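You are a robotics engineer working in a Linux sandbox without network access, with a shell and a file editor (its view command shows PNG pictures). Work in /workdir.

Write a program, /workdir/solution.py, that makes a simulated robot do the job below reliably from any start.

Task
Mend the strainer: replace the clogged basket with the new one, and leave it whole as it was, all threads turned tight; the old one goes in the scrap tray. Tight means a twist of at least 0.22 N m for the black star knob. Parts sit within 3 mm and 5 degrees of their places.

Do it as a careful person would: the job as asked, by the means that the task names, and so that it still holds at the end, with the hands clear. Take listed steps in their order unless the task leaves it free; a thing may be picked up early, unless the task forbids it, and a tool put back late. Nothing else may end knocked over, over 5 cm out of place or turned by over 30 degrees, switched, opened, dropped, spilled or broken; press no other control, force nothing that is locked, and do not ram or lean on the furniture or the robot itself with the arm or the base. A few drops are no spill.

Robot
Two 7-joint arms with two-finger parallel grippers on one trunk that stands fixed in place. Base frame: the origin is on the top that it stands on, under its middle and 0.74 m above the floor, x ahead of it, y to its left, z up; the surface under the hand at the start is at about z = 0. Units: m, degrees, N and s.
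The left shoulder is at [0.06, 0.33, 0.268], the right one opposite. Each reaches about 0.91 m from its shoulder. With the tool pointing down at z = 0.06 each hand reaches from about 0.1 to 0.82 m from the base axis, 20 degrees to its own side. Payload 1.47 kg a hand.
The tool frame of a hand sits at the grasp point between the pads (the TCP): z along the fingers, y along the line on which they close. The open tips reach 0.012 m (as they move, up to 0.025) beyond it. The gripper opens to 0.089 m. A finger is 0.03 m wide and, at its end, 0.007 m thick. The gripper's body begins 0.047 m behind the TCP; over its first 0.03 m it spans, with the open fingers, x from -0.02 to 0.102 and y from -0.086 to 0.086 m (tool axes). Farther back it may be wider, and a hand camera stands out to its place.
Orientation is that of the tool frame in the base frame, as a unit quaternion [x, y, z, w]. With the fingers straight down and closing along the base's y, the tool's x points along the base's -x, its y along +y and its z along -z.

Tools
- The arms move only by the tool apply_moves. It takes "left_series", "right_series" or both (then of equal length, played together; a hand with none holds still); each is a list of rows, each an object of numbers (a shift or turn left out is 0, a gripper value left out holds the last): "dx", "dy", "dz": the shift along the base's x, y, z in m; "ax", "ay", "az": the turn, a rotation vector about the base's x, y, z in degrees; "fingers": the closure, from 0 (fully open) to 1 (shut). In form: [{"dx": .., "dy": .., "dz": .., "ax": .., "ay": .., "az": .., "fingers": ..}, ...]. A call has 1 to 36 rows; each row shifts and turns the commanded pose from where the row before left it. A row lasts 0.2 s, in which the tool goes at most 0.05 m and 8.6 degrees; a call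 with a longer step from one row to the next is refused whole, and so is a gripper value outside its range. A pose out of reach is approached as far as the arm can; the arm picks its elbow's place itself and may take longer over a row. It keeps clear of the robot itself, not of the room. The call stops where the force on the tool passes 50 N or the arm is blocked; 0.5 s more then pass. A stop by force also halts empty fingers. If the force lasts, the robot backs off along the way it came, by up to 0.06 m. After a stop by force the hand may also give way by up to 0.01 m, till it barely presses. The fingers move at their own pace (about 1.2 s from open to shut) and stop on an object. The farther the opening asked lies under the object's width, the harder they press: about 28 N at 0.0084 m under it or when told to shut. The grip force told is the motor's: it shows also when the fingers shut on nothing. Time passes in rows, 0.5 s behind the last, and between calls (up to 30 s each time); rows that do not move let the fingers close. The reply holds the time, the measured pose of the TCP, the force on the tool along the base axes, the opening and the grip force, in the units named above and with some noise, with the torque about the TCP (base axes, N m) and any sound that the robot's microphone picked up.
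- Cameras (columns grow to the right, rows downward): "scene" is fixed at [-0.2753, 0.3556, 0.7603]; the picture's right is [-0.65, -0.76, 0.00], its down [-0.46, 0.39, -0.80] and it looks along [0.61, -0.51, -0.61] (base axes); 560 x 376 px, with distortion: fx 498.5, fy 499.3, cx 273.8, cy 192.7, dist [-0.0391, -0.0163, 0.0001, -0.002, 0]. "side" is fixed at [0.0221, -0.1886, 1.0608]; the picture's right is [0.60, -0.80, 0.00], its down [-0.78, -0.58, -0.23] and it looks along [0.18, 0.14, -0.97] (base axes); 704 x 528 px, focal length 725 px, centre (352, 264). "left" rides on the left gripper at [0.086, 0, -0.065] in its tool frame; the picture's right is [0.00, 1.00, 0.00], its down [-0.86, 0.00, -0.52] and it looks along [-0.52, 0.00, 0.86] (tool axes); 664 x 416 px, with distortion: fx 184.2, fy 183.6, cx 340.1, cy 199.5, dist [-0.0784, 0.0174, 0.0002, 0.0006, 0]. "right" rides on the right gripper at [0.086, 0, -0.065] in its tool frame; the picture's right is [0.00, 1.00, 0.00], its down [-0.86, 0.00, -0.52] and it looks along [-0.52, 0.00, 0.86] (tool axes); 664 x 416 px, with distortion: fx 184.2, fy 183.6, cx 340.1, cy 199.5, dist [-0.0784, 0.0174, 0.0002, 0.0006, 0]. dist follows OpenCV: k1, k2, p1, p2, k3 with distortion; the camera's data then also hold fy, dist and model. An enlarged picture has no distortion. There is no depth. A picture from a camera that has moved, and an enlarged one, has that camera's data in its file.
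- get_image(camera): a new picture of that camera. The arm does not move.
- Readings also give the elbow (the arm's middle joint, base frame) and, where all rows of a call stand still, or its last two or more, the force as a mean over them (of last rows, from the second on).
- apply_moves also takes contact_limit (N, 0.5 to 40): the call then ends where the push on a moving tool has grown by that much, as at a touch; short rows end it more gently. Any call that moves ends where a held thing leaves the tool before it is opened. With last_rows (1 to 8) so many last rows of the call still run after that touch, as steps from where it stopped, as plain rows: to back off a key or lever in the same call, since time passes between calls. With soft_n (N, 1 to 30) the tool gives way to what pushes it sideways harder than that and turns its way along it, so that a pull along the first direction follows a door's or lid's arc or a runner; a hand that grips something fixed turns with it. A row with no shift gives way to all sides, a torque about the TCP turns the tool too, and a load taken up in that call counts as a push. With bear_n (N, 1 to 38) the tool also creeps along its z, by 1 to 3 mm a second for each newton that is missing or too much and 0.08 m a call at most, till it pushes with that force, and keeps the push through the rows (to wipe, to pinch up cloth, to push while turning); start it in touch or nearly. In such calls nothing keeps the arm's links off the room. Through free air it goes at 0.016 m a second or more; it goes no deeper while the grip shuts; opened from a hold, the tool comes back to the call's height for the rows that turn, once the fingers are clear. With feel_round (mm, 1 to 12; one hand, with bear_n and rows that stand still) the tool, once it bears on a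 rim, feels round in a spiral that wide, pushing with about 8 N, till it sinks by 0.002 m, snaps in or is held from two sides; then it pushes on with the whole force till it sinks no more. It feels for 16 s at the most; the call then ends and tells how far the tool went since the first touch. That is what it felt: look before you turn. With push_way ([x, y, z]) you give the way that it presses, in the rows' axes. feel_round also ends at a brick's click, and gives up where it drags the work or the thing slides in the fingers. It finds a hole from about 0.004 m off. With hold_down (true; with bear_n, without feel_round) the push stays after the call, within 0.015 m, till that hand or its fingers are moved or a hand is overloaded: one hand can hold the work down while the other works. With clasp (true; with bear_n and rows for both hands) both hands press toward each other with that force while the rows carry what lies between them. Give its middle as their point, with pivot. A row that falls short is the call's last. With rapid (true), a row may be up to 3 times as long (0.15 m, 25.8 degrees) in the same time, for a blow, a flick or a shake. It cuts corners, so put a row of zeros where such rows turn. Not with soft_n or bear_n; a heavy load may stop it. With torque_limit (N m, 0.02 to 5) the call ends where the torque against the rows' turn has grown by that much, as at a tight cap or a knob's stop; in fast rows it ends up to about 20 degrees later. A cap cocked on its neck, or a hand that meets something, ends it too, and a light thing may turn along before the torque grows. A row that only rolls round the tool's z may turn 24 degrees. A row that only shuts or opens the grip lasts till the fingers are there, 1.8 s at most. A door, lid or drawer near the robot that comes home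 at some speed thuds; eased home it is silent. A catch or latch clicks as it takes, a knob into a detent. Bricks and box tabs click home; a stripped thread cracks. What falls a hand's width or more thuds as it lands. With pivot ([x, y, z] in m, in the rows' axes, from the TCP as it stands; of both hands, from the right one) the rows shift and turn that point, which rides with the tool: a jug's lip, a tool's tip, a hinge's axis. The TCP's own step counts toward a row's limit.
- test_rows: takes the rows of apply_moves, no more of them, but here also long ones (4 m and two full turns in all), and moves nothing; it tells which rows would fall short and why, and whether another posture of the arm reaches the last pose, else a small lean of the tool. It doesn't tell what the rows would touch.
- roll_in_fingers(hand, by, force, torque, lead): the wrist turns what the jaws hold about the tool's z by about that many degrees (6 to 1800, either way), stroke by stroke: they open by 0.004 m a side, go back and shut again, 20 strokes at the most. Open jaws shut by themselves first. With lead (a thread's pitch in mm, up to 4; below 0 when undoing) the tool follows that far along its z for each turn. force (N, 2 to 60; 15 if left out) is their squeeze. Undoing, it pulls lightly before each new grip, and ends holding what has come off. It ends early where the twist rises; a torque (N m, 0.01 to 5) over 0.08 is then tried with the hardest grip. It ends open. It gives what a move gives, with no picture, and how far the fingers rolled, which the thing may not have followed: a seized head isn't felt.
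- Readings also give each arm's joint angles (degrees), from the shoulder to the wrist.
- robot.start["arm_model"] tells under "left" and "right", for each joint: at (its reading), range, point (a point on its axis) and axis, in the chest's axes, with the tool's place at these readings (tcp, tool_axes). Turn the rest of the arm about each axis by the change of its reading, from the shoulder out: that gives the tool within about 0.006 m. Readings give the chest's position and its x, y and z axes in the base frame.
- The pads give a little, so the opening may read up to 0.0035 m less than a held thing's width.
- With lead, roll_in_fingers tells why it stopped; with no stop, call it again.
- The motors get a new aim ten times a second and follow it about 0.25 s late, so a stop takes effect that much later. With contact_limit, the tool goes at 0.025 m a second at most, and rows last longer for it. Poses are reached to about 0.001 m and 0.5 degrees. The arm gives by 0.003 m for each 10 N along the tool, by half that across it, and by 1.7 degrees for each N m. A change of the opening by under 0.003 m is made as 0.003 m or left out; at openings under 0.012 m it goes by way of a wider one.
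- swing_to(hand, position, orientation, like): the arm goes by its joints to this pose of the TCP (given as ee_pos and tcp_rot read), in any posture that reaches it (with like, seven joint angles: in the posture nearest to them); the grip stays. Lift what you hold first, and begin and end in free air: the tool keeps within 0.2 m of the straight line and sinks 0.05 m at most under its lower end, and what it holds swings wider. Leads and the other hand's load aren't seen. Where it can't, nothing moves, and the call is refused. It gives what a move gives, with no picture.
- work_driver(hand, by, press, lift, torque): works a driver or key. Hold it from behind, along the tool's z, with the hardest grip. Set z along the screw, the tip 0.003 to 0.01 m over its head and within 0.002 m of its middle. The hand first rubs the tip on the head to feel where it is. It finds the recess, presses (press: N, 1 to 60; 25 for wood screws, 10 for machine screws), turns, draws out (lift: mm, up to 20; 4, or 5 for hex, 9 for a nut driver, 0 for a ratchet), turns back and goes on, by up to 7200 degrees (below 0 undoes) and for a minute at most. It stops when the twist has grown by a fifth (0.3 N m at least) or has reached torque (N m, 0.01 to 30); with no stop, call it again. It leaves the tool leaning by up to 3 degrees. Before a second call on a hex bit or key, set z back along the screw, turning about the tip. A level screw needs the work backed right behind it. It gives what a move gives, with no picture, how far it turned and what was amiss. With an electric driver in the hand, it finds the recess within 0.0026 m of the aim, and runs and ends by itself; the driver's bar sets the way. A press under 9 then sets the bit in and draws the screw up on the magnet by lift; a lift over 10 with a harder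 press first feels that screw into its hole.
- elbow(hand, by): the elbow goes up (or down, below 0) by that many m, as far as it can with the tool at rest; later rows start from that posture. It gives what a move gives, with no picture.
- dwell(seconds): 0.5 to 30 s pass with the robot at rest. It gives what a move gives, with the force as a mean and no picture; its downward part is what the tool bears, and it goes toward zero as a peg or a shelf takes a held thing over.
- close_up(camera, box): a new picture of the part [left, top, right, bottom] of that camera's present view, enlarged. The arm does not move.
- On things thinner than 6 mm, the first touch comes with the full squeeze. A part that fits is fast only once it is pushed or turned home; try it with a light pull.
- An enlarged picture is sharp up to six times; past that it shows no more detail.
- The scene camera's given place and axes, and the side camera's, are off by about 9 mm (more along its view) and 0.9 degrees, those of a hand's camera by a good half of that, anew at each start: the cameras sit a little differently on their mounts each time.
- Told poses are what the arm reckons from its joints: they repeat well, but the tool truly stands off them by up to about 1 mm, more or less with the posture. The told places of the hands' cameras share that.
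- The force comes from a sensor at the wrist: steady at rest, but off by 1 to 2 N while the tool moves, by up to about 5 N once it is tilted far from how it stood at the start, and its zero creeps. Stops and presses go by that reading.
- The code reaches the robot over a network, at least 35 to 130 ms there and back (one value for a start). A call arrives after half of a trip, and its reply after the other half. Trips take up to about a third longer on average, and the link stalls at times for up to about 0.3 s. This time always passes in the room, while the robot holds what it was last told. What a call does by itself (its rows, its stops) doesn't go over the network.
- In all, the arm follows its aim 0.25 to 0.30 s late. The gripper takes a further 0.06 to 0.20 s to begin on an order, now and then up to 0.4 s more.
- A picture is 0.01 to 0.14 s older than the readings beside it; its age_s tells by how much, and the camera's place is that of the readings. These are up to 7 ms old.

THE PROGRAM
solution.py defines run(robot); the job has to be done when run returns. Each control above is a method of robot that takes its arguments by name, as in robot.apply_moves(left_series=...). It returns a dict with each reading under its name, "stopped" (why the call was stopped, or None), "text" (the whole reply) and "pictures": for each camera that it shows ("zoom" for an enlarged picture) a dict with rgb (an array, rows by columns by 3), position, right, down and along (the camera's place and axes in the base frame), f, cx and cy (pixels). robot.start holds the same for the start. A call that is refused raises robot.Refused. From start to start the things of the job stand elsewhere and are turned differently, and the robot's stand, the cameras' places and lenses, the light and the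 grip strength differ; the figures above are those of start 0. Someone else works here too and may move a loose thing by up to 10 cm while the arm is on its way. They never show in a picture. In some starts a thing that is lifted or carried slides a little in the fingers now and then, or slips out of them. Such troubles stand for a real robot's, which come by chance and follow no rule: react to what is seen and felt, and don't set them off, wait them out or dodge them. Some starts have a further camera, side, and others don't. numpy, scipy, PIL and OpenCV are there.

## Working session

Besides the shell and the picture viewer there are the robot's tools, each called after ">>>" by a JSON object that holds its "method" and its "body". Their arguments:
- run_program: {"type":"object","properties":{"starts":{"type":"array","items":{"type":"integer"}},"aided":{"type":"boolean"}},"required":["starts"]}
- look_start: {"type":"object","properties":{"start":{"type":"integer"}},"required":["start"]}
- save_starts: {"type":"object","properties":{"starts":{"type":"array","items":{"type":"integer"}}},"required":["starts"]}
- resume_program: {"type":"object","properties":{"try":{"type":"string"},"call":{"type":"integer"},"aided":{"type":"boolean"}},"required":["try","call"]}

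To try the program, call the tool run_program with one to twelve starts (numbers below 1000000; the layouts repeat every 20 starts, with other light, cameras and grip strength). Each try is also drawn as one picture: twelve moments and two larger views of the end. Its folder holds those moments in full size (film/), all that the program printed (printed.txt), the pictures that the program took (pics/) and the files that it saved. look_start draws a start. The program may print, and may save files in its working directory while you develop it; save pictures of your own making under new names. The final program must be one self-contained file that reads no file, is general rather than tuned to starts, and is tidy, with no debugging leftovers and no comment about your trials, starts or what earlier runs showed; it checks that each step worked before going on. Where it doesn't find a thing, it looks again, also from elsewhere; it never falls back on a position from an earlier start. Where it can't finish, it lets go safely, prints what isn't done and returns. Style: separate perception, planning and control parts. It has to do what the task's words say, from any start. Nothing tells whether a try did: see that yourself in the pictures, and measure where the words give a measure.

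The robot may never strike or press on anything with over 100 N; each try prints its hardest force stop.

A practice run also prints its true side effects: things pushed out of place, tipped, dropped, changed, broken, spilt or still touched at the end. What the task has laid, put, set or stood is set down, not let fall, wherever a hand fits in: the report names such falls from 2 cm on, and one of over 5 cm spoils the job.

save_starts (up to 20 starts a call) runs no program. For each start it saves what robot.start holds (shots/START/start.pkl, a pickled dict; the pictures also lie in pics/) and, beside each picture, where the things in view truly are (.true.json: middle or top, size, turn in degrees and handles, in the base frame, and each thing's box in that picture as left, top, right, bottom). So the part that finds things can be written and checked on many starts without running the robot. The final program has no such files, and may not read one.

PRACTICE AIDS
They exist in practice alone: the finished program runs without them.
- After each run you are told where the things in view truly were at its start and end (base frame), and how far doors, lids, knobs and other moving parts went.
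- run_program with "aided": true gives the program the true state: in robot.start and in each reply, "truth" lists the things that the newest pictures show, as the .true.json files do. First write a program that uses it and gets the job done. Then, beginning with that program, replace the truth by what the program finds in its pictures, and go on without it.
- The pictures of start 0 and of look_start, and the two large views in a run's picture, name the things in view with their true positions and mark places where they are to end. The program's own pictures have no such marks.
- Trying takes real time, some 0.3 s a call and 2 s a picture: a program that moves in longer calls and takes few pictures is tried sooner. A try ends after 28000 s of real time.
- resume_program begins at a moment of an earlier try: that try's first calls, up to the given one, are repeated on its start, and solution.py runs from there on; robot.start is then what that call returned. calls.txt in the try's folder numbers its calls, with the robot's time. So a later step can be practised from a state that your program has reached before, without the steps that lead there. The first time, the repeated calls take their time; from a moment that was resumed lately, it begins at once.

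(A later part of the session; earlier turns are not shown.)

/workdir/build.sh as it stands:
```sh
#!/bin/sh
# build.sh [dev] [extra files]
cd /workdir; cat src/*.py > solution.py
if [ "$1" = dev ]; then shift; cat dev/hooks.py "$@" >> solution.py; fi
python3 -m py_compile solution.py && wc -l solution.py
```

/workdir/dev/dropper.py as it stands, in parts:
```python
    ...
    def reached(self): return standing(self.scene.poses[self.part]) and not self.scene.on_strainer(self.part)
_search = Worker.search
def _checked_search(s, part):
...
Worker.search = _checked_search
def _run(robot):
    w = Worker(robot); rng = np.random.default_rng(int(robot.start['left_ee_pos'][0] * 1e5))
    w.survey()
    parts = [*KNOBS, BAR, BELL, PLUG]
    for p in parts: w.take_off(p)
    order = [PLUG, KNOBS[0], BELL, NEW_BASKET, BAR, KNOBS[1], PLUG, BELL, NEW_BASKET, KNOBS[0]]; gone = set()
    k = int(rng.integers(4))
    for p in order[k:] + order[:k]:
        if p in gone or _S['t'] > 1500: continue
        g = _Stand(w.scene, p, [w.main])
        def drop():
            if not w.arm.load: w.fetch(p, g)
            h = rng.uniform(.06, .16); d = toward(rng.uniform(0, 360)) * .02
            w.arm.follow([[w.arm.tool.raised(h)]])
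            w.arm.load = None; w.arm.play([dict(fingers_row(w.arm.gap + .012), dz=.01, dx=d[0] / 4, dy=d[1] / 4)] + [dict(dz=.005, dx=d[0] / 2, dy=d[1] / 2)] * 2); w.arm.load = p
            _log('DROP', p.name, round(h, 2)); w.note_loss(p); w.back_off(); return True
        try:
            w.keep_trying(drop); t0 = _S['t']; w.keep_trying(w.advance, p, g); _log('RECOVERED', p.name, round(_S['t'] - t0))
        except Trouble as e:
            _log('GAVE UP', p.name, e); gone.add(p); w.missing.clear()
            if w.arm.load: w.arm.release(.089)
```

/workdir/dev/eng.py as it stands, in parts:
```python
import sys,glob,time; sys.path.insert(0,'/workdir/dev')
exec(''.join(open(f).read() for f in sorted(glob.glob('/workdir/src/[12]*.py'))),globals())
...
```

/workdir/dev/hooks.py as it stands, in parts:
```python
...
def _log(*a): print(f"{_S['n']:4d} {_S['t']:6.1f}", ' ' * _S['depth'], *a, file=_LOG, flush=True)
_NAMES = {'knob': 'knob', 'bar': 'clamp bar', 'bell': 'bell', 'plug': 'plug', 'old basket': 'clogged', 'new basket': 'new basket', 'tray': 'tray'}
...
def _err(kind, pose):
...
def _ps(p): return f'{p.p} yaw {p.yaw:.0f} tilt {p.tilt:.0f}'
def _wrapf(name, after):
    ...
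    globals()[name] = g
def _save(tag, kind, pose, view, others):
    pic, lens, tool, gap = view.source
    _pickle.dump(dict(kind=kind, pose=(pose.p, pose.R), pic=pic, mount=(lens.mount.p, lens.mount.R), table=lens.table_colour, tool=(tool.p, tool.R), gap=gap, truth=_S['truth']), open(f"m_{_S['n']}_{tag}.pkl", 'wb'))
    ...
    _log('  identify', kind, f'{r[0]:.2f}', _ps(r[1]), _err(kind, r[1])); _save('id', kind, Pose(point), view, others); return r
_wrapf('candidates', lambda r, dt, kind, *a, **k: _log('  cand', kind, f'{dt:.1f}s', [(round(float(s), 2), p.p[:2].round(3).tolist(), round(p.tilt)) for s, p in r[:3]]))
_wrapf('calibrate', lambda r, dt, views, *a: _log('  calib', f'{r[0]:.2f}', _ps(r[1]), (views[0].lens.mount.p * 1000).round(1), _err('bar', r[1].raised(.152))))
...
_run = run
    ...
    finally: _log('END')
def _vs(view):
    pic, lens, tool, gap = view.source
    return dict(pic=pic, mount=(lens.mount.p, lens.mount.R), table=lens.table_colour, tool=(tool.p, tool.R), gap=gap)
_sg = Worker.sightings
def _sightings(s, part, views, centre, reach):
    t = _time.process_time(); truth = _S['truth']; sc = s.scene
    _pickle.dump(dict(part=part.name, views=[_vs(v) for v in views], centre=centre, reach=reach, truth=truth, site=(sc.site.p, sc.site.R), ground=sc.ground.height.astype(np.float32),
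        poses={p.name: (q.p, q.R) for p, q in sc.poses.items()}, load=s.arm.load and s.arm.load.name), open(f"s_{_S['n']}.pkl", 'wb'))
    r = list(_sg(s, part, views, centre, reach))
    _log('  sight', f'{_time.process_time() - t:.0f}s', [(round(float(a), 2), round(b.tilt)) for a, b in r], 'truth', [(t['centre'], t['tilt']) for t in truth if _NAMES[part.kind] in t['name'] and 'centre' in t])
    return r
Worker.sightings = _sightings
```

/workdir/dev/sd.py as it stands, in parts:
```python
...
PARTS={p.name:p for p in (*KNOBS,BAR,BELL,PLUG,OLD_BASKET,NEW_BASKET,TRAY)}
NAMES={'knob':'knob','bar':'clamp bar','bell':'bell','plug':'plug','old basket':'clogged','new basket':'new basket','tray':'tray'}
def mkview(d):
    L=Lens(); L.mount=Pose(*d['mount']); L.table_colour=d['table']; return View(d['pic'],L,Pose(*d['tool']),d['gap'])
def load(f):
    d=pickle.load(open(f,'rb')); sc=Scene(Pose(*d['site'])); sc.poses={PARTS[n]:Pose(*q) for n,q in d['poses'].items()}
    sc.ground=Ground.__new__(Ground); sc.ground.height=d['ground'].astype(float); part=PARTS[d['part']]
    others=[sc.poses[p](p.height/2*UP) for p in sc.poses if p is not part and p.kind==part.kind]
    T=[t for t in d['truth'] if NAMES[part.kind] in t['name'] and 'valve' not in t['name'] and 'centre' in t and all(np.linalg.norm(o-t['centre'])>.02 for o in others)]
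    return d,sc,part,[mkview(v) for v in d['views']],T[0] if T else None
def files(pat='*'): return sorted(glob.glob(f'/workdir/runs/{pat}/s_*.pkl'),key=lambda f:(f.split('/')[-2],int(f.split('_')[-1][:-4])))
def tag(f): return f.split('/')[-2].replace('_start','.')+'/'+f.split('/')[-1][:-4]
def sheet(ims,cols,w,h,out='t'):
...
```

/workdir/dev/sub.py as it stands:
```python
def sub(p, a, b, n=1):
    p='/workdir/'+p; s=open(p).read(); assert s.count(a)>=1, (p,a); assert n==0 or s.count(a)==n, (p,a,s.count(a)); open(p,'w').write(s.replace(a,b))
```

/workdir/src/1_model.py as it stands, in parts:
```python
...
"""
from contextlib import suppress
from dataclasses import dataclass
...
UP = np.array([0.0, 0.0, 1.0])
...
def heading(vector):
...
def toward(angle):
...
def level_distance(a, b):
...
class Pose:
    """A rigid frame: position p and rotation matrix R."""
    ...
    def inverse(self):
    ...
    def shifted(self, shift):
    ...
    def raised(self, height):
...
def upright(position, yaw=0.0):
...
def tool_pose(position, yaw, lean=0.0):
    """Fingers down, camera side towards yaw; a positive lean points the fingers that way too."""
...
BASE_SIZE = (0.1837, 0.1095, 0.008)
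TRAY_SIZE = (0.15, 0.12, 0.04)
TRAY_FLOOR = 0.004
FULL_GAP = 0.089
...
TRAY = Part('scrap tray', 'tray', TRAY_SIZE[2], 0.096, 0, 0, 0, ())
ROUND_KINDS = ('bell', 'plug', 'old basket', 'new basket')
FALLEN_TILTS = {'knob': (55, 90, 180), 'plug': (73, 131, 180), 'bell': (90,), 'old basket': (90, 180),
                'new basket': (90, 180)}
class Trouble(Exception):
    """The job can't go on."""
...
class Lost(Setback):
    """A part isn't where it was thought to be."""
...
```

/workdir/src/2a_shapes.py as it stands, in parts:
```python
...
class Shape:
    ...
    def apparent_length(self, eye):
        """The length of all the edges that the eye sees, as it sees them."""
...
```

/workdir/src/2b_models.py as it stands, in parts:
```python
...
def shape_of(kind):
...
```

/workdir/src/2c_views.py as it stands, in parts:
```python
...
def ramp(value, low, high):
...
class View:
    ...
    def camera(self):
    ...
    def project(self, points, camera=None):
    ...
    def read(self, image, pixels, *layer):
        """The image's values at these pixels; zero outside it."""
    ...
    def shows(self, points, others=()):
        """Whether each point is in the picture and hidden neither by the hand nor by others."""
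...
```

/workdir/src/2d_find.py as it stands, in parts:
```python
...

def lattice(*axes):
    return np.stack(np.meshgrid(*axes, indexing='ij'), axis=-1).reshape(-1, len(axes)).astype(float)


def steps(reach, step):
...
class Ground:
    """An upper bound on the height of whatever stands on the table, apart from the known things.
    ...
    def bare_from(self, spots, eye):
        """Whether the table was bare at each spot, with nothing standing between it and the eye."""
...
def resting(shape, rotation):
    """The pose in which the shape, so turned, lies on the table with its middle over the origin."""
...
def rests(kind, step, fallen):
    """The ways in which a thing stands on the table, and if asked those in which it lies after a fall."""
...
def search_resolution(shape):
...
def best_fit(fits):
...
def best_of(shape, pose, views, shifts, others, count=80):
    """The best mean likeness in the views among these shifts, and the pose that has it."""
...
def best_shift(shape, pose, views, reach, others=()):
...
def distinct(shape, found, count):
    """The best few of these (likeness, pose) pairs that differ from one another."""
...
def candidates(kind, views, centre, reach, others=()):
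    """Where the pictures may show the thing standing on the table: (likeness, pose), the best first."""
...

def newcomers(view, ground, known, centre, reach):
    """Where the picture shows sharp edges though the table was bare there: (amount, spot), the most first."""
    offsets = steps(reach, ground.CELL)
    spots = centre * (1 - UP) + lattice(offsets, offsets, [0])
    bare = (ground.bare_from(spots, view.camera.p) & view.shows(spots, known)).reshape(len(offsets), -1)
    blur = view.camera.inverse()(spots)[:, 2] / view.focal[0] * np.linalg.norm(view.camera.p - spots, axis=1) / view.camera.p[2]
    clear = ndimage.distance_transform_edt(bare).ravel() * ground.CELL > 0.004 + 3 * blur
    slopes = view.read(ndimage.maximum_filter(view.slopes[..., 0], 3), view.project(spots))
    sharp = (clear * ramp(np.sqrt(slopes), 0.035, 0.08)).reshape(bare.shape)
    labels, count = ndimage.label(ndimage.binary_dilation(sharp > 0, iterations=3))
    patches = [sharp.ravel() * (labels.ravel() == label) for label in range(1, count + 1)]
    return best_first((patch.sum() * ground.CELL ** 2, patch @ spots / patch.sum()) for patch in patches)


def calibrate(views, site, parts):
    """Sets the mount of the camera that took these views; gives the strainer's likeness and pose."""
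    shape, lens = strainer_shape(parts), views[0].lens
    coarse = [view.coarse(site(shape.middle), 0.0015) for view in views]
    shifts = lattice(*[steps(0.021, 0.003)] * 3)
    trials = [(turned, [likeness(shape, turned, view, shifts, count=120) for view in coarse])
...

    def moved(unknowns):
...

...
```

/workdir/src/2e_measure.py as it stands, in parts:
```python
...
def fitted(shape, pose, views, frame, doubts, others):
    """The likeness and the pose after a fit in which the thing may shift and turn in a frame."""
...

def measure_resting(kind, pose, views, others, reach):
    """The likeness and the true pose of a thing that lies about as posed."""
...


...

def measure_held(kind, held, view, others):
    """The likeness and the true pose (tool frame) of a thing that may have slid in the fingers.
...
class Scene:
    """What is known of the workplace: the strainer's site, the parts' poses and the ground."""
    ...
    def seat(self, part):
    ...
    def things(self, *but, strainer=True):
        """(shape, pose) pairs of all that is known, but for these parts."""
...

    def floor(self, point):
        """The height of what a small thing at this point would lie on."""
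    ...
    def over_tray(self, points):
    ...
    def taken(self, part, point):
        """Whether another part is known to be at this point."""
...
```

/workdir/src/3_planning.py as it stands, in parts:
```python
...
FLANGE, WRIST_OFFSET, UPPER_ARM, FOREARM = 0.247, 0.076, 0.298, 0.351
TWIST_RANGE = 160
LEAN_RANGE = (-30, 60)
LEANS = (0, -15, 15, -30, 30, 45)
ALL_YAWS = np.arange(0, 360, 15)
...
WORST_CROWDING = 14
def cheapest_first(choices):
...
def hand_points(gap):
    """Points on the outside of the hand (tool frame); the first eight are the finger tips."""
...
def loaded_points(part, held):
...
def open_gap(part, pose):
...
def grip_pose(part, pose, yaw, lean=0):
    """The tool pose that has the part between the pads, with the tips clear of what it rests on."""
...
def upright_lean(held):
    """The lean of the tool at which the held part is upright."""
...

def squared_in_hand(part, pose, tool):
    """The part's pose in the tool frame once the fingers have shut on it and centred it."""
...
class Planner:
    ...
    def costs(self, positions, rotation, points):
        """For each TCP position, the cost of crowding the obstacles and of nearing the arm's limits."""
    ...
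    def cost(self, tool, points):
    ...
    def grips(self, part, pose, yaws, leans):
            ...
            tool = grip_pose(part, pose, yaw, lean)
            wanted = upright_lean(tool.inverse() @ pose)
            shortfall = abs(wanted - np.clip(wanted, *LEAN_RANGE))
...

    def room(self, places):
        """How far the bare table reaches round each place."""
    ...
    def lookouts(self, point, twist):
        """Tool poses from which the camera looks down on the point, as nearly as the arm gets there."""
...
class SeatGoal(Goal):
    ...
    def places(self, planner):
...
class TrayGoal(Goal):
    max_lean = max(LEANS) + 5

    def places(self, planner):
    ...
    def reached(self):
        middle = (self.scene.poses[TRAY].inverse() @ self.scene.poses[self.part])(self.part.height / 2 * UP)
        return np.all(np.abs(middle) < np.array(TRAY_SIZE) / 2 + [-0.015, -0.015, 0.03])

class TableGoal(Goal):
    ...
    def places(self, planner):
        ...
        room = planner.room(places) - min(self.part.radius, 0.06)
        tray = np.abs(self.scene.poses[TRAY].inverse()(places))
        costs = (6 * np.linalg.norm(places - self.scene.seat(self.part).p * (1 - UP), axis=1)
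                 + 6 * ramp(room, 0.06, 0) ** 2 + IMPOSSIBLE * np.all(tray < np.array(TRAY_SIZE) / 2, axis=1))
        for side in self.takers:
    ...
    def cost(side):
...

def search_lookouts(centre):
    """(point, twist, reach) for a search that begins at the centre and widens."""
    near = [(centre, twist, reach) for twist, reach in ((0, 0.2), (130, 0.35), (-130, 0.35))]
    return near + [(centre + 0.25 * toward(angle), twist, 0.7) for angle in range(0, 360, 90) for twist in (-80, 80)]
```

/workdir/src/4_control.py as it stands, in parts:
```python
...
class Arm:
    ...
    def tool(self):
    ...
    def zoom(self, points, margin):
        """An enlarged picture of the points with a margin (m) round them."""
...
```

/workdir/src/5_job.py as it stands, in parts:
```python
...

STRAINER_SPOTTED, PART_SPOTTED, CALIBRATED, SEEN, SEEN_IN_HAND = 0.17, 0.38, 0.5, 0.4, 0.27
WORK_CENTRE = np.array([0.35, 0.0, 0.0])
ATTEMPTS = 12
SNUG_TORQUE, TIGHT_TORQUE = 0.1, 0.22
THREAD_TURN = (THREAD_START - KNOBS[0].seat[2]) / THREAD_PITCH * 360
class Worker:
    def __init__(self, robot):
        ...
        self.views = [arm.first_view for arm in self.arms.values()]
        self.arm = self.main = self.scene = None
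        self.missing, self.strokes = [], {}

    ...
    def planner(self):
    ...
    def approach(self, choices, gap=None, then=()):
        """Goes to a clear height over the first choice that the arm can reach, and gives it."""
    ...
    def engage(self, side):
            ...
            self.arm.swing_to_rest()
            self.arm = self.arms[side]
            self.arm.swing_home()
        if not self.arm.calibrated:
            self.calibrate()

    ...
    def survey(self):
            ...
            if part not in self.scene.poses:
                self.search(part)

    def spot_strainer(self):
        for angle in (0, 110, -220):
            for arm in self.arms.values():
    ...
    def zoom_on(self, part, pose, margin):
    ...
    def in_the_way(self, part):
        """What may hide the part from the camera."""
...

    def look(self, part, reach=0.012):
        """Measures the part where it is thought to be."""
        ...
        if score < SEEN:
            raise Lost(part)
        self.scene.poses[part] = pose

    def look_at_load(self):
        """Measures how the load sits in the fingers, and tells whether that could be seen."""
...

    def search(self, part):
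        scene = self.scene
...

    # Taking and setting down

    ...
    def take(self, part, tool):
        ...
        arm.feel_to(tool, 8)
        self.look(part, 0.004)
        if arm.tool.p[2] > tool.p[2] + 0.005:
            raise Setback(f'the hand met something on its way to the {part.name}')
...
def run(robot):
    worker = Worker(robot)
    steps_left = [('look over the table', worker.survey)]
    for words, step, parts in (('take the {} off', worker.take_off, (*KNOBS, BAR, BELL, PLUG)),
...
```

```bash
cd /workdir && cat > /tmp/e.py <<'E'
import sys; sys.path.insert(0,'/workdir/dev')
from sub import sub
def cut(f,a,b,new):
    f='/workdir/'+f; s=open(f).read(); i=s.index(a); j=s.index(b,i); open(f,'w').write(s[:i]+new+s[j:])
# --- perception
cut('src/2d_find.py','def newcomers(','def calibrate(','''def newcomers(view, ground, known, centre, reach):
    """The spots where the picture shows many sharp edges though the table was bare, the plainest first."""
    offsets, eye = steps(reach, ground.CELL), view.camera.p
    spots = centre * (1 - UP) + lattice(offsets, offsets, [0])
    bare = (ground.bare_from(spots, eye) & view.shows(spots, known)).reshape(len(offsets), -1)
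    pixel = view.camera.inverse()(spots)[:, 2] / view.focal[0] * np.linalg.norm(eye - spots, axis=1) / eye[2]
    clear = ndimage.distance_transform_edt(bare).ravel() * ground.CELL > 0.004 + 3 * pixel
    slopes = view.read(ndimage.maximum_filter(view.slopes[..., 0], 3), view.project(spots))
    sharp = clear * ramp(np.sqrt(slopes), 0.035, 0.08) * ground.CELL ** 2
    labels, count = ndimage.label(ndimage.binary_dilation(sharp.reshape(bare.shape) > 0, iterations=3))
    patches = sorted((sharp * (labels.ravel() == label) for label in range(1, count + 1)), key=np.sum, reverse=True)
    return [patch @ spots / patch.sum() for patch in patches if patch.sum() > LEAST_PATCH]


''')
sub('src/2d_find.py','''def lattice(*axes):''','''LEAST_PATCH = 0.0008


def lattice(*axes):''')
cut('src/2e_measure.py','def measure_resting(','def measure_held(','''def measure_resting(kind, pose, views, others, reach, askew=False):
    """The likeness and the true pose of a thing that lies about as posed; if asked, it may sit askew."""
    shape = shape_of(kind)
    frame = Pose(pose(shape.middle))
    level = pose.tilt < 5 or pose.tilt > 175
    yaws = [0] if level and kind in ROUND_KINDS else steps(30 if level else 12, 6)
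    coarse = [view.coarse(frame.p, search_resolution(shape) * 0.7) for view in views]
    pose = best_fit(best_shift(shape, frame @ upright(0 * UP, yaw) @ frame.inverse() @ pose, coarse, reach, others)
                    for yaw in yaws)[1]
    shifts = lattice(steps(reach, 0.0008), steps(reach, 0.0008), [0])
    pose = best_of(shape, pose, [view.coarse(frame.p, 0.0008) for view in views], shifts, others, 400)[1]
    rise, tilt = (0.003, 6) if askew else (3e-4, 0.01) if level else (0.001, 4)
    return fitted(shape, pose, views, Pose(pose(shape.middle)), [0.004, 0.004, rise, tilt, tilt, 6], others)


def identify(kind, spot, reach, views, others):
    """The likeness and the pose of a thing that stands or lies within reach of a spot on its floor.

    Of poses that fit alike, the one that accounts for more of the edges is taken.
    """
    shape = shape_of(kind)

    def merit(fit):
        return (fit[0] - 0.25) * sum(shape.apparent_length(fit[1].inverse()(view.camera.p)) for view in views)

    coarse = [view.coarse(spot, search_resolution(shape) * 0.7) for view in views]
    found = [best_shift(shape, pose.shifted(spot), coarse, reach, others) for pose in rests(kind, 15, fallen=True)]
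    return max((measure_resting(kind, pose, views, others, shape.reach / 4) for pose in distinct(shape, found, 5)),
               key=merit)


def identify_seated(kind, seat, views, others):
    """The likeness and the pose of a part that has fallen back into its seat, or nearly."""
    fits = [measure_resting(kind, seat, views, others, 0.002)]
    if fits[0][0] < 0.5:
        fits += [measure_resting(kind, seat.raised(height), views, others, 0.012, askew=True)
                 for height in (0, 0.007, 0.014, 0.024)]
    return best_fit(fits)


''')
s=open('/workdir/src/2e_measure.py').read(); i=s.index('    def floor(self, point)')
open('/workdir/src/2e_measure.py','w').write(s[:i]+'''    def over_tray(self, points, margin=0.0):
        offsets = np.abs(self.poses[TRAY].inverse()(points)[..., :2])
        return np.all(offsets < np.array(TRAY_SIZE[:2]) / 2 + margin, axis=-1)

    def hiding_places(self):
        """(spot, reach) for the floors other than the table's on which a part may have landed."""
        return [(self.site(BASE_SIZE[2] * UP), BASE_SIZE[0] / 2)] + [
            (pose(TRAY_FLOOR * UP), TRAY_SIZE[0] / 2) for part, pose in self.poses.items() if part is TRAY]
''')
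# --- planning
f='src/3_planning.py'
sub(f,"LEANS = (0, -15, 15, -30, 30, 45)","LEANS = (0, -15, 15, -30, 30, 45, 60)\nSELF_RIGHTING = 20")
sub(f,'''def squared_in_hand(''','''def way_to_set_down(part, held):
    """The tool's lean, and the part's tilt thereafter, for the most upright way in which it stays."""
    wanted = upright_lean(held)
    for tilt in (0, *FALLEN_TILTS.get(part.kind, ())):
        lean = wanted - np.sign(wanted) * tilt
        if abs(lean - np.clip(lean, *LEAN_RANGE)) < SELF_RIGHTING:
            break
    return np.clip(lean, *LEAN_RANGE), tilt


def squared_in_hand(''')
cut(f,'            wanted = upright_lean(tool.inverse() @ pose)','    def room(','''            held = tool.inverse() @ pose
            final_lean, tilt = way_to_set_down(part, held)
            shortfall = (abs(upright_lean(held) - final_lean) + tilt) / 20
            choices.append((self.cost(tool, hand_points(open_gap(part, pose))) + abs(lean) / 40 + shortfall, tool))
        return cheapest_first(choices)

    def placings(self, part, held, places, costs, yaws):
        """The tool poses that set the held part down at the places: upright, or ready to be set so."""
        (lean, tilt), points, choices = way_to_set_down(part, held), loaded_points(part, held), []
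        for yaw in yaws:
            rotation = tool_pose(0 * UP, yaw, lean).R
            rest = resting(shape_of(part.kind), rotation @ held.R)
            positions = places + rest.p - rotation @ held.p
            total = costs + self.costs(positions, rotation, points)
            if tilt:
                again = grip_pose(part, rest, heading(rest.axis), LEAN_RANGE[0])
                total += np.minimum(self.costs(places + again.p, again.R, hand_points(FULL_GAP)), WORST_CROWDING)
            choices += [(total[i], Pose(positions[i], rotation)) for i in np.argsort(total)[:1]]
        return cheapest_first(choices)

''')
sub(f,"    max_lean = max(LEANS) + 5","    max_lean = 50")
sub(f,'''        tray = np.abs(self.scene.poses[TRAY].inverse()(places))
''','')
sub(f,"IMPOSSIBLE * np.all(tray < np.array(TRAY_SIZE) / 2, axis=1))","IMPOSSIBLE * (self.scene.over_tray(places) | (places[:, 0] < TRUNK_FRONT)))")
sub(f,"TWIST_RANGE = 160","TRUNK_FRONT = 0.1\nTWIST_RANGE = 160")
sub(f,'''        middle = (self.scene.poses[TRAY].inverse() @ self.scene.poses[self.part])(self.part.height / 2 * UP)
        return np.all(np.abs(middle) < np.array(TRAY_SIZE) / 2 + [-0.015, -0.015, 0.03])''','''        middle = self.scene.poses[self.part](self.part.height / 2 * UP)
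        return self.scene.over_tray(middle, -0.015) and middle[2] < TRAY_SIZE[2] + 0.01''')
s=open('/workdir/'+f).read(); i=s.index('def search_lookouts')
open('/workdir/'+f,'w').write(s[:i]+'''def search_lookouts(centre):
    """(point, twist) for a search that begins at the centre and widens."""
    return [(centre, twist) for twist in (0, 130, -130)] + [
        (centre + 0.25 * toward(angle), twist) for angle in range(0, 360, 90) for twist in (-80, 80)]
''')
# --- job
f='src/5_job.py'
sub(f,"STRAINER_SPOTTED, PART_SPOTTED, CALIBRATED, SEEN, SEEN_IN_HAND = 0.17, 0.38, 0.5, 0.4, 0.27",
 "STRAINER_SPOTTED, PART_SPOTTED, CALIBRATED = 0.17, 0.38, 0.5\nSEEN, SEEN_IN_HAND, SEEN_BETWEEN_FINGERS = 0.4, 0.27, 0.25")
sub(f,'''        self.arm = self.main = self.scene = None
        self.missing, self.strokes = [], {}''','''        self.arm, self.main, self.scene = self.arms['right'], None, None
        self.missing, self.strokes, self.false_alarms = [], {}, Counter()''')
sub('src/1_model.py','from contextlib','from collections import Counter\nfrom contextlib')
sub(f,'''                self.search(part)

    def spot''','''                self.search(part)
        return True

    def spot''')
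cut(f,'    def look(self, part','    def look_at_load','''    def look(self, part, reach=0.012, least=SEEN):
        """Measures the part where it is thought to be; one that is hard to make out gets more credit."""
        pose = self.scene.poses[part]
        score, pose = measure_resting(part.kind, pose, [self.zoom_on(part, pose, reach + 0.005)],
                                      self.in_the_way(part), reach)
        if score < least * 0.6 ** self.false_alarms[part]:
            raise Lost(part)
        if score > SEEN:
            self.scene.poses[part] = pose

''')
cut(f,'    def search(self, part)','    # Taking and setting down','''    def close_looks(self, spot, margin, twists):
        """Enlarged views of a spot from several sides."""
        return [self.arm.zoom(spot[None], margin) for twist in twists
                if self.approach(self.planner().lookouts(spot, twist))]

    def search(self, part):
        scene = self.scene
        last = scene.poses.pop(part, None)
        for score, pose in self.sightings(part, (last or scene.site).p * (1 - UP)):
            if score > SEEN:
                if last and np.linalg.norm(pose.p - last.p) < 0.005:
                    self.false_alarms[part] += 1
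                scene.poses[part] = pose
                scene.ground.clear(scene.things(self.arm.load))
                return
        raise Trouble(f'the {part.name} is nowhere to be seen')

    def sightings(self, part, centre):
        """Looks at one place after another where the part may be, the likeliest first: (likeness, pose)."""
        scene, shape, others, inspected = self.scene, shape_of(part.kind), self.in_the_way(part), []
        if part.seat and level_distance(centre, scene.seat(part).p) < 0.05:
            views = self.close_looks(scene.seat(part)(shape.middle), shape.reach + 0.02, (-70, 70))
            if views:
                yield identify_seated(part.kind, scene.seat(part), views, others)
        for number, (point, twist) in enumerate(search_lookouts(centre)):
            leads = scene.hiding_places() if number == 3 and part.seat else []
            if self.approach(self.planner().lookouts(point, twist)):
                view = self.arm.view()
                spots = newcomers(view, scene.ground, others, point, 0.35)[:2] + [
                    pose.p for score, pose in candidates(part.kind, [view], point, 0.45, others)[:2]
                    if score > PART_SPOTTED and number]
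                leads += [(spot, 0.02 + shape.reach / 2) for spot in spots]
            for spot, reach in leads:
                if spot[2] > 0.001 or all(level_distance(spot, other) > 0.02 for other in inspected):
                    inspected.append(spot)
                    views = self.close_looks(spot + shape.reach / 2 * UP, shape.reach + reach, (-70, 70))
                    if views:
                        yield identify(part.kind, spot, reach, views, others)

''')
sub(f,"        self.look(part, 0.004)\n","        self.look(part, 0.004, SEEN_BETWEEN_FINGERS)\n")
sub(f,'''            raise Lost(part)

    def set_down''','''            raise Lost(part)
        self.false_alarms[part] = 0

    def set_down''')
sub(f,'''        arm = self.arm
        if arm is None:
            return
''','''        arm = self.arm
        if self.main is None:
            return
''')
sub(f,"steps_left = [('look over the table', worker.survey)]","steps_left = [('look over the table', partial(worker.keep_trying, worker.survey))]")
E
python3 /tmp/e.py && grep -n "scene.poses\[TRAY\]\|poses.get\|poses.pop" src/*.py
```

```text
src/3_planning.py:305:        return self.scene.poses[TRAY](offsets), 20 * np.linalg.norm(offsets, axis=1)
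src/5_job.py:169:        last = scene.poses.pop(part, None)
```

```bash
cd /workdir && cat > /tmp/e.py <<'E'
import sys; sys.path.insert(0,'/workdir/dev')
from sub import sub
def cut(f,a,b,new):
    f='/workdir/'+f; s=open(f).read(); i=s.index(a); j=s.index(b,i) if b else len(s); open(f,'w').write(s[:i]+new+s[j:])
open('/workdir/dev/sub.py','a').write('''def cut(f,a,b,new):
    f='/workdir/'+f; s=open(f).read(); i=s.index(a); j=s.index(b,i) if b else len(s); open(f,'w').write(s[:i]+new+s[j:])
''')
f='src/5_job.py'
sub(f,"scene.poses.pop(part, None)","scene.poses.get(part)")
cut(f,"            for spot, reach in leads:","    # Taking and setting down",'''            for spot, reach in leads:
                before = sum(level_distance(spot, other) < 0.025 for other in inspected)
                if before < len(INSPECTION_TWISTS):
                    inspected.append(spot)
                    views = self.close_looks(spot + shape.reach / 2 * UP, shape.reach + reach, INSPECTION_TWISTS[before])
                    if views:
                        yield identify(part.kind, spot, reach, views, others)

''')
sub(f,"shape.reach + 0.02, (-70, 70))","shape.reach + 0.02, INSPECTION_TWISTS[0])")
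sub(f,"ATTEMPTS = 12","ATTEMPTS = 12\nINSPECTION_TWISTS = ((-70, 70), (135, 0, -135))")
f='dev/hooks.py'
cut(f,"def _save(tag","_wrapf('candidates'",'''def _vs(view):
    pic, lens, tool, gap = view.source
    return dict(pic=pic, mount=(lens.mount.p, lens.mount.R), table=lens.table_colour, tool=(tool.p, tool.R), gap=gap)
def _save(tag, kind, pose, views, **more):
    w = _S['w']; sc = w.scene
    _pickle.dump(dict(kind=kind, pose=(pose.p, pose.R), views=[_vs(v) for v in views], truth=_S['truth'], site=(sc.site.p, sc.site.R), part=_S.get('part'),
        ground=(sc.ground.height * 500).astype(np.uint8), poses={p.name: (q.p, q.R) for p, q in sc.poses.items()}, load=w.arm.load and w.arm.load.name, **more), open(f"m_{_S['n']}_{tag}.pkl", 'wb'))
_wi = Worker.__init__
def _init(s, robot): _wi(s, robot); _S['w'] = s
Worker.__init__ = _init
_itw = Worker.in_the_way
def _in_the_way(s, part): _S['part'] = part.name; return _itw(s, part)
Worker.in_the_way = _in_the_way
def _a_rest(r, dt, kind, pose, views, others, *a, **k):
    if _S.get('quiet'): return
    _log('  rest', kind, f'{r[0]:.2f}', _ps(r[1]), _err(kind, r[1]))
    if r[0] < .45: _save('rest', kind, pose, views)
def _a_held(r, dt, kind, held, view, others):
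    _log('  held', kind, f'{r[0]:.2f}', 'moved', ((r[1].p - held.p) * 1000).round(1), f'lean {upright_lean(r[1]):.1f}', _err(kind, view.tool @ r[1]))
    if r[0] < .33: _save('held', kind, held, [view])
_wrapf('measure_resting', _a_rest); _wrapf('measure_held', _a_held)
_idf, _ids = identify, identify_seated
def identify(kind, spot, reach, views, others):
    t = _time.process_time(); _S['quiet'] = 1; r = _idf(kind, spot, reach, views, others); _S['quiet'] = 0
    _log('  identify', kind, f'{_time.process_time() - t:.0f}s', f'{r[0]:.2f}', _ps(r[1]), _err(kind, r[1])); _save('id', kind, Pose(spot), views, reach=reach); return r
def identify_seated(kind, seat, views, others):
    _S['quiet'] = 1; r = _ids(kind, seat, views, others); _S['quiet'] = 0
    _log('  seated', kind, f'{r[0]:.2f}', _ps(r[1]), _err(kind, r[1])); _save('seat', kind, seat, views); return r
def _a_new(r, dt, view, ground, known, centre, reach):
    _log('  new', [p[:2].round(3).tolist() for p in r[:3]], 'truth', [(t['centre'], t['tilt']) for t in _S['truth'] if _NAMES[{p.name: p for p in (*KNOBS, BAR, BELL, PLUG, OLD_BASKET, NEW_BASKET, TRAY)}[_S['part']].kind] in t['name'] and 'centre' in t])
    _save('new', '', Pose(centre), [view])
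_wrapf('newcomers', _a_new)
''')
cut(f,"def _vs(view):\n    pic, lens, tool, gap = view.source\n    return dict(pic=pic, mount=(lens.mount.p, lens.mount.R), table=lens.table_colour, tool=(tool.p, tool.R), gap=gap)\n_sg",None,'')
cut('dev/dropper.py','_search = Worker.search','def _run(robot)','')
sub('dev/dropper.py',"_S['t'] > 1500","_S['t'] > 1300 or _time.time() - _T0 > 2100")
sub('dev/dropper.py',"def _run(robot):","_T0 = _time.time()\ndef _run(robot):")
cut('dev/sd.py','def load(f):','def tag(f)','''def load(f):
    d=pickle.load(open(f,'rb')); sc=Scene(Pose(*d['site'])); sc.poses={PARTS[n]:Pose(*q) for n,q in d['poses'].items()}
    sc.ground=Ground.__new__(Ground); sc.ground.height=d['ground'].astype(float)/(500 if d['ground'].dtype==np.uint8 else 1); part=PARTS[d['part']]
    others=[sc.poses[p](p.height/2*UP) for p in sc.poses if p is not part and p.kind==part.kind]
    T=[t for t in d['truth'] if NAMES[part.kind] in t['name'] and 'valve' not in t['name'] and 'centre' in t and all(np.linalg.norm(o-t['centre'])>.02 for o in others)]
    return d,sc,part,[mkview(v) for v in d['views']],T[0] if T else None
def files(pat='*',what='m_*'): return sorted(glob.glob(f'/workdir/runs/{pat}/{what}.pkl'),key=lambda f:(f.split('/')[-2],int(f.split('/')[-1][:-4].split('_')[1])))
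''')
E
python3 /tmp/e.py && ./build.sh dev && python3 -m pyflakes solution.py 2>/dev/null | head; python3 -c "
exec(open('solution.py').read().replace(\"open('log.txt', 'w')\",\"open('/tmp/log.txt','w')\"))
print('ok')"
df -h /workdir | tail -1
```

```text
1958 solution.py
ok
/dev/vda        252G  3.8G   78G   5% /
```

>>> {"method": "run_program", "body": {"starts": [200,201,202,203,204,206,209,210,211,213,215,217], "aided": true}}

```text
start 200: the program ran to its end; ended at 1150 s after 793 calls; force stops 0; side effects: none; picture: runs/017_start200/film.png
truly, at the start (base frame, m): new basket middle [0.293, 0.031, 0.036], turned 72.0 degrees; bell cover middle [0.148, 0.007, 0.098], turned -45.0 degrees; yellow clamp bar middle [0.148, 0.007, 0.158], turned -45.0 degrees; black star knob middle [0.103, 0.052, 0.175], turned -45.0 degrees; black star knob middle [0.194, -0.038, 0.175], turned -45.0 degrees; scrap tray top [0.403, -0.219, 0.004], turned -45.0 degrees; leaflet middle [0.417, 0.198, 0.133], turned -63.0 degrees; scrap tray middle [0.403, -0.219, 0.02], turned -45.0 degrees
truly, at the end (base frame, m): new basket middle [0.149, 0.007, 0.066], turned -98.0 degrees; bell cover middle [0.149, 0.007, 0.098], turned 150.0 degrees; yellow clamp bar middle [0.149, 0.007, 0.158], turned 135.0 degrees; black star knob middle [0.103, 0.052, 0.175], turned 41.0 degrees; black star knob middle [0.194, -0.038, 0.175], turned 108.0 degrees; clogged basket middle [0.404, -0.22, 0.04], turned -45.0 degrees; scrap tray top [0.403, -0.219, 0.004], turned -45.0 degrees; scrap tray middle [0.403, -0.219, 0.02], turned -45.0 degrees
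The strainer is mended, and the clogged basket is in the scrap tray.

start 201: the program ran to its end; ended at 918 s after 607 calls; force stops 0; side effects: none; picture: runs/017_start201/film.png
truly, at the start (base frame, m): new basket middle [0.151, -0.197, 0.036], turned 54.0 degrees; bell cover middle [0.26, -0.15, 0.098], turned -90.0 degrees; yellow clamp bar middle [0.26, -0.15, 0.158], turned -90.0 degrees; black star knob middle [0.26, -0.086, 0.175], turned -90.0 degrees; black star knob middle [0.26, -0.214, 0.175], turned -90.0 degrees; scrap tray top [0.28, -0.49, 0.004], turned -90.0 degrees; leaflet middle [0.513, -0.054, 0.133], turned -92.0 degrees; scrap tray middle [0.28, -0.49, 0.02], turned -90.0 degrees
truly, at the end (base frame, m): new basket middle [0.259, -0.149, 0.066], turned 85.0 degrees; bell cover middle [0.26, -0.15, 0.098], turned -89.0 degrees; yellow clamp bar middle [0.26, -0.15, 0.158], turned -90.0 degrees; black star knob middle [0.26, -0.086, 0.175], turned 118.0 degrees; black star knob middle [0.26, -0.214, 0.175], turned 118.0 degrees; clogged basket middle [0.29, -0.504, 0.04], turned -90.0 degrees; scrap tray top [0.28, -0.49, 0.004], turned -90.0 degrees
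The strainer is mended, and the clogged basket is in the scrap tray.

start 202: the program ran to its end; ended at 1329 s after 1165 calls; force stops 0; side effects: none; picture: runs/017_start202/film.png
truly, at the start (base frame, m): new basket middle [0.218, -0.002, 0.036], turned -47.0 degrees; bell cover middle [0.31, -0.1, 0.098], turned -90.0 degrees; yellow clamp bar middle [0.31, -0.1, 0.158], turned -90.0 degrees; black star knob middle [0.31, -0.036, 0.175], turned -90.0 degrees; black star knob middle [0.31, -0.164, 0.175], turned -90.0 degrees; scrap tray top [0.33, -0.44, 0.004], turned -90.0 degrees; leaflet middle [0.583, -0.138, 0.133], turned -82.0 degrees
truly, at the end (base frame, m): new basket middle [0.309, -0.099, 0.066], turned -46.0 degrees; magnet plug middle [0.31, -0.099, 0.106], turned 103.0 degrees; bell cover middle [0.31, -0.1, 0.098], turned -18.0 degrees; yellow clamp bar middle [0.409, 0.18, 0.006], turned -90.0 degrees; black star knob middle [0.267, 0.159, 0.011], turned 148.0 degrees; black star knob middle [0.329, 0.081, 0.011], turned 113.0 degrees; clogged basket middle [0.33, -0.441, 0.04], turned 165.0 degrees; scrap tray top [0.33, -0.44, 0.004], turned -90.0 degrees; scrap tray middle [0.33, -0.44, 0.02], turned -90.0 degrees; leaflet middle [0.583, -0.138, 0.133], turned -82.0 degrees
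Stopped: the clamp bar was not where it should be. Not done: put the clamp bar in its place; put the first knob in its place; put the second knob in its place; tighten the first knob; tighten the second knob.

start 203: the program ran to its end; ended at 942 s after 626 calls; force stops 0; side effects: none; picture: runs/017_start203/film.png
truly, at the start (base frame, m): new basket middle [0.199, -0.241, 0.036], turned -33.0 degrees; bell cover middle [0.26, -0.05, 0.098], turned -90.0 degrees; yellow clamp bar middle [0.26, -0.05, 0.158], turned -90.0 degrees; black star knob middle [0.26, 0.014, 0.175], turned -90.0 degrees; black star knob middle [0.26, -0.114, 0.175], turned -90.0 degrees; scrap tray top [0.28, -0.39, 0.004], turned -90.0 degrees; leaflet middle [0.502, -0.025, 0.133], turned -79.0 degrees; scrap tray middle [0.28, -0.39, 0.02], turned -90.0 degrees
truly, at the end (base frame, m): new basket middle [0.26, -0.05, 0.066], turned -22.0 degrees; bell cover middle [0.26, -0.049, 0.098], turned -90.0 degrees; yellow clamp bar middle [0.26, -0.049, 0.158], turned -90.0 degrees; black star knob middle [0.26, 0.014, 0.175], turned 123.0 degrees; black star knob middle [0.26, -0.114, 0.175], turned -176.0 degrees; clogged basket middle [0.279, -0.391, 0.04], turned -150.0 degrees; scrap tray top [0.28, -0.39, 0.004], turned -90.0 degrees; scrap tray middle [0.28, -0.39, 0.02], turned -90.0 degrees
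The strainer is mended, and the clogged basket is in the scrap tray.

start 204: the program ran to its end; ended at 892 s after 578 calls; force stops 0; side effects: none; picture: runs/017_start204/film.png
truly, at the start (base frame, m): new basket middle [0.502, 0.174, 0.036], turned 94.0 degrees; bell cover middle [0.5, -0.01, 0.098], turned 180.0 degrees; yellow clamp bar middle [0.5, -0.01, 0.158], turned 180.0 degrees; black star knob middle [0.564, -0.01, 0.175], turned -180.0 degrees; black star knob middle [0.436, -0.01, 0.175], turned -180.0 degrees; scrap tray top [0.16, -0.03, 0.004], turned 180.0 degrees; leaflet middle [0.514, -0.257, 0.076], turned 161.0 degrees
truly, at the end (base frame, m): new basket middle [0.5, -0.011, 0.066], turned 110.0 degrees; bell cover middle [0.5, -0.01, 0.098], turned -180.0 degrees; yellow clamp bar middle [0.5, -0.01, 0.158], turned -180.0 degrees; black star knob middle [0.564, -0.01, 0.175], turned 34.0 degrees; black star knob middle [0.436, -0.01, 0.175], turned 28.0 degrees; clogged basket middle [0.16, -0.03, 0.04], turned 164.0 degrees; scrap tray top [0.16, -0.03, 0.004], turned 180.0 degrees; leaflet middle [0.514, -0.257, 0.076], turned 161.0 degrees
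The strainer is mended, and the clogged basket is in the scrap tray.

start 206: the program ran to its end; ended at 960 s after 747 calls; force stops 0; side effects: none; picture: runs/017_start206/film.png
truly, at the start (base frame, m): new basket middle [0.31, 0.041, 0.036], turned -107.0 degrees; bell cover middle [0.148, 0.007, 0.098], turned -45.0 degrees; yellow clamp bar middle [0.148, 0.007, 0.158], turned -45.0 degrees; black star knob middle [0.103, 0.052, 0.175], turned -45.0 degrees; black star knob middle [0.194, -0.038, 0.175], turned -45.0 degrees; scrap tray top [0.366, -0.137, 0.004], turned 115.0 degrees; scrap tray middle [0.366, -0.137, 0.02], turned 115.0 degrees; leaflet middle [0.347, 0.332, 0.133], turned -47.0 degrees
truly, at the end (base frame, m): new basket middle [0.149, 0.006, 0.066], turned -105.0 degrees; magnet plug middle [0.134, 0.188, 0.018], turned -96.0 degrees; bell cover middle [0.503, 0.08, 0.054], turned -90.0 degrees; yellow clamp bar middle [0.559, -0.09, 0.006], turned -60.0 degrees; black star knob middle [0.446, -0.006, 0.011], turned -60.0 degrees; black star knob middle [0.219, 0.134, 0.011], turned 85.0 degrees; clogged basket middle [0.365, -0.138, 0.04], turned -45.0 degrees; scrap tray top [0.366, -0.137, 0.004], turned 115.0 degrees; leaflet middle [0.347, 0.332, 0.133], turned -47.0 degrees
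Stopped: the hand met something on its way to the magnet plug. Not done: put the magnet plug in its place; put the bell cover in its place; put the clamp bar in its place; put the first knob in its place; put the second knob in its place; tighten the first knob; tighten the second knob.

start 209: the program ran to its end; ended at 1155 s after 800 calls; force stops 0; side effects: none; picture: runs/017_start209/film.png
truly, at the start (base frame, m): new basket middle [0.004, -0.223, 0.036], turned 40.0 degrees; bell cover middle [0.21, -0.1, 0.098], turned -90.0 degrees; yellow clamp bar middle [0.21, -0.1, 0.158], turned -90.0 degrees; black star knob middle [0.21, -0.036, 0.175], turned -90.0 degrees; black star knob middle [0.21, -0.164, 0.175], turned -90.0 degrees; scrap tray top [0.26, -0.338, 0.004], turned -23.0 degrees; leaflet middle [0.535, -0.109, 0.133], turned -100.0 degrees; scrap tray middle [0.26, -0.338, 0.02], turned -23.0 degrees
truly, at the end (base frame, m): new basket middle [0.211, -0.101, 0.066], turned -28.0 degrees; bell cover middle [0.21, -0.101, 0.098], turned 180.0 degrees; yellow clamp bar middle [0.21, -0.101, 0.158], turned -90.0 degrees; black star knob middle [0.21, -0.036, 0.175], turned 119.0 degrees; black star knob middle [0.21, -0.164, 0.175], turned -116.0 degrees; scrap tray top [0.26, -0.338, 0.004], turned -23.0 degrees
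The strainer is mended, and the clogged basket is in the scrap tray.

start 210: the program ran to its end; ended at 920 s after 567 calls; force stops 0; side effects: none; picture: runs/017_start210/film.png
truly, at the start (base frame, m): new basket middle [0.483, -0.104, 0.036], turned 118.0 degrees; bell cover middle [0.5, 0.01, 0.098], turned 0.0 degrees; yellow clamp bar middle [0.5, 0.01, 0.158], turned 0.0 degrees; black star knob middle [0.436, 0.01, 0.175], turned 0.0 degrees; black star knob middle [0.564, 0.01, 0.175], turned 0.0 degrees; scrap tray top [0.701, 0.071, 0.004], turned -139.0 degrees; red-plugged valve body middle [0.26, -0.176, 0.027], turned 13.0 degrees
truly, at the end (base frame, m): new basket middle [0.5, 0.009, 0.066], turned 88.0 degrees; bell cover middle [0.5, 0.009, 0.098], turned -1.0 degrees; yellow clamp bar middle [0.5, 0.01, 0.158], turned 0.0 degrees; black star knob middle [0.436, 0.01, 0.175], turned -148.0 degrees; black star knob middle [0.564, 0.01, 0.175], turned -146.0 degrees; clogged basket middle [0.7, 0.072, 0.04], turned 46.0 degrees; scrap tray top [0.701, 0.071, 0.004], turned -139.0 degrees; leaflet middle [0.551, 0.354, 0.133], turned -2.0 degrees
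The strainer is mended, and the clogged basket is in the scrap tray.

start 211: the program ran to its end; ended at 718 s after 477 calls; force stops 0; side effects: none; picture: runs/017_start211/film.png
truly, at the start (base frame, m): new basket middle [0.665, -0.04, 0.036], turned 168.0 degrees; bell cover middle [0.5, -0.01, 0.098], turned 180.0 degrees; yellow clamp bar middle [0.5, -0.01, 0.158], turned 180.0 degrees; black star knob middle [0.564, -0.01, 0.175], turned -180.0 degrees; black star knob middle [0.436, -0.01, 0.175], turned -180.0 degrees; scrap tray top [0.16, -0.03, 0.004], turned 180.0 degrees
truly, at the end (base frame, m): new basket middle [0.665, -0.04, 0.036], turned 168.0 degrees; magnet plug middle [0.259, 0.109, 0.018], turned -180.0 degrees; bell cover middle [0.32, -0.17, 0.054], turned 180.0 degrees; yellow clamp bar middle [0.28, 0.191, 0.006], turned 180.0 degrees; black star knob middle [0.44, 0.11, 0.011], turned -14.0 degrees; black star knob middle [0.371, 0.146, 0.011], turned -2.0 degrees; clogged basket middle [0.16, -0.03, 0.04], turned 15.0 degrees; scrap tray top [0.16, -0.03, 0.004], turned 180.0 degrees
Stopped: the hand met something on its way to the new basket. Not done: put the new basket in its place; put the magnet plug in its place; put the bell cover in its place; put the clamp bar in its place; put the first knob in its place; put the second knob in its place; tighten the first knob; tighten the second knob.

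start 213: the program ran to its end; ended at 939 s after 605 calls; force stops 0; side effects: none; picture: runs/017_start213/film.png
truly, at the start (base frame, m): new basket middle [0.701, 0.107, 0.036], turned 78.0 degrees; bell cover middle [0.5, 0.01, 0.098], turned 0.0 degrees; yellow clamp bar middle [0.5, 0.01, 0.158], turned 0.0 degrees; black star knob middle [0.436, 0.01, 0.175], turned 0.0 degrees; black star knob middle [0.564, 0.01, 0.175], turned 0.0 degrees; scrap tray top [0.84, 0.03, 0.004], turned 0.0 degrees; leaflet middle [0.444, 0.36, 0.133], turned -10.0 degrees
truly, at the end (base frame, m): new basket middle [0.5, 0.01, 0.066], turned 83.0 degrees; bell cover middle [0.5, 0.01, 0.098], turned -120.0 degrees; yellow clamp bar middle [0.5, 0.011, 0.158], turned 0.0 degrees; black star knob middle [0.436, 0.01, 0.175], turned -93.0 degrees; black star knob middle [0.564, 0.01, 0.175], turned 93.0 degrees; clogged basket middle [0.855, 0.008, 0.04], turned -75.0 degrees; scrap tray top [0.84, 0.03, 0.004], turned 0.0 degrees; red-plugged valve body middle [0.26, -0.176, 0.027], turned 13.0 degrees
The strainer is mended, and the clogged basket is in the scrap tray.

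start 215: the program ran to its end; ended at 943 s after 598 calls; force stops 0; side effects: none; picture: runs/017_start215/film.png
truly, at the start (base frame, m): new basket middle [0.399, -0.278, 0.036], turned -68.0 degrees; bell cover middle [0.26, -0.05, 0.098], turned -90.0 degrees; yellow clamp bar middle [0.26, -0.05, 0.158], turned -90.0 degrees; black star knob middle [0.26, 0.014, 0.175], turned -90.0 degrees; black star knob middle [0.26, -0.114, 0.175], turned -90.0 degrees; scrap tray top [0.28, -0.39, 0.004], turned -90.0 degrees; leaflet middle [0.505, 0.064, 0.133], turned -73.0 degrees
truly, at the end (base frame, m): new basket middle [0.26, -0.049, 0.066], turned -68.0 degrees; bell cover middle [0.26, -0.05, 0.098], turned -90.0 degrees; yellow clamp bar middle [0.261, -0.05, 0.158], turned -90.0 degrees; black star knob middle [0.26, 0.014, 0.175], turned 124.0 degrees; black star knob middle [0.26, -0.114, 0.175], turned 124.0 degrees; clogged basket middle [0.29, -0.39, 0.04], turned -15.0 degrees; scrap tray top [0.28, -0.39, 0.004], turned -90.0 degrees; scrap tray middle [0.28, -0.39, 0.02], turned -90.0 degrees
The strainer is mended, and the clogged basket is in the scrap tray.

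start 217: the program ran to its end; ended at 768 s after 576 calls; force stops 0; side effects: none; picture: runs/017_start217/film.png
truly, at the start (base frame, m): new basket middle [0.673, -0.096, 0.036], turned 16.0 degrees; bell cover middle [0.5, 0.01, 0.098], turned 0.0 degrees; yellow clamp bar middle [0.5, 0.01, 0.158], turned 0.0 degrees; black star knob middle [0.436, 0.01, 0.175], turned 0.0 degrees; black star knob middle [0.564, 0.01, 0.175], turned 0.0 degrees; scrap tray top [0.84, 0.03, 0.004], turned 0.0 degrees; red-plugged valve body middle [0.26, -0.176, 0.027], turned 13.0 degrees
truly, at the end (base frame, m): new basket middle [0.673, -0.096, 0.036], turned 16.0 degrees; magnet plug middle [0.419, 0.13, 0.018], turned 89.0 degrees; bell cover middle [0.3, -0.031, 0.054], turned 0.0 degrees; yellow clamp bar middle [0.421, -0.151, 0.006], turned -15.0 degrees; black star knob middle [0.339, 0.069, 0.011], turned -127.0 degrees; black star knob middle [0.561, -0.13, 0.011], turned -65.0 degrees; clogged basket middle [0.239, 0.069, 0.036], turned 0.0 degrees; scrap tray top [0.84, 0.03, 0.004], turned 0.0 degrees; red-plugged valve body middle [0.26, -0.176, 0.027], turned 13.0 degrees
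Stopped: it was tried too often. Not done: put the clogged basket in the scrap tray; put the new basket in its place; put the magnet plug in its place; put the bell cover in its place; put the clamp bar in its place; put the first knob in its place; put the second knob in its place; tighten the first knob; tighten the second knob.
```

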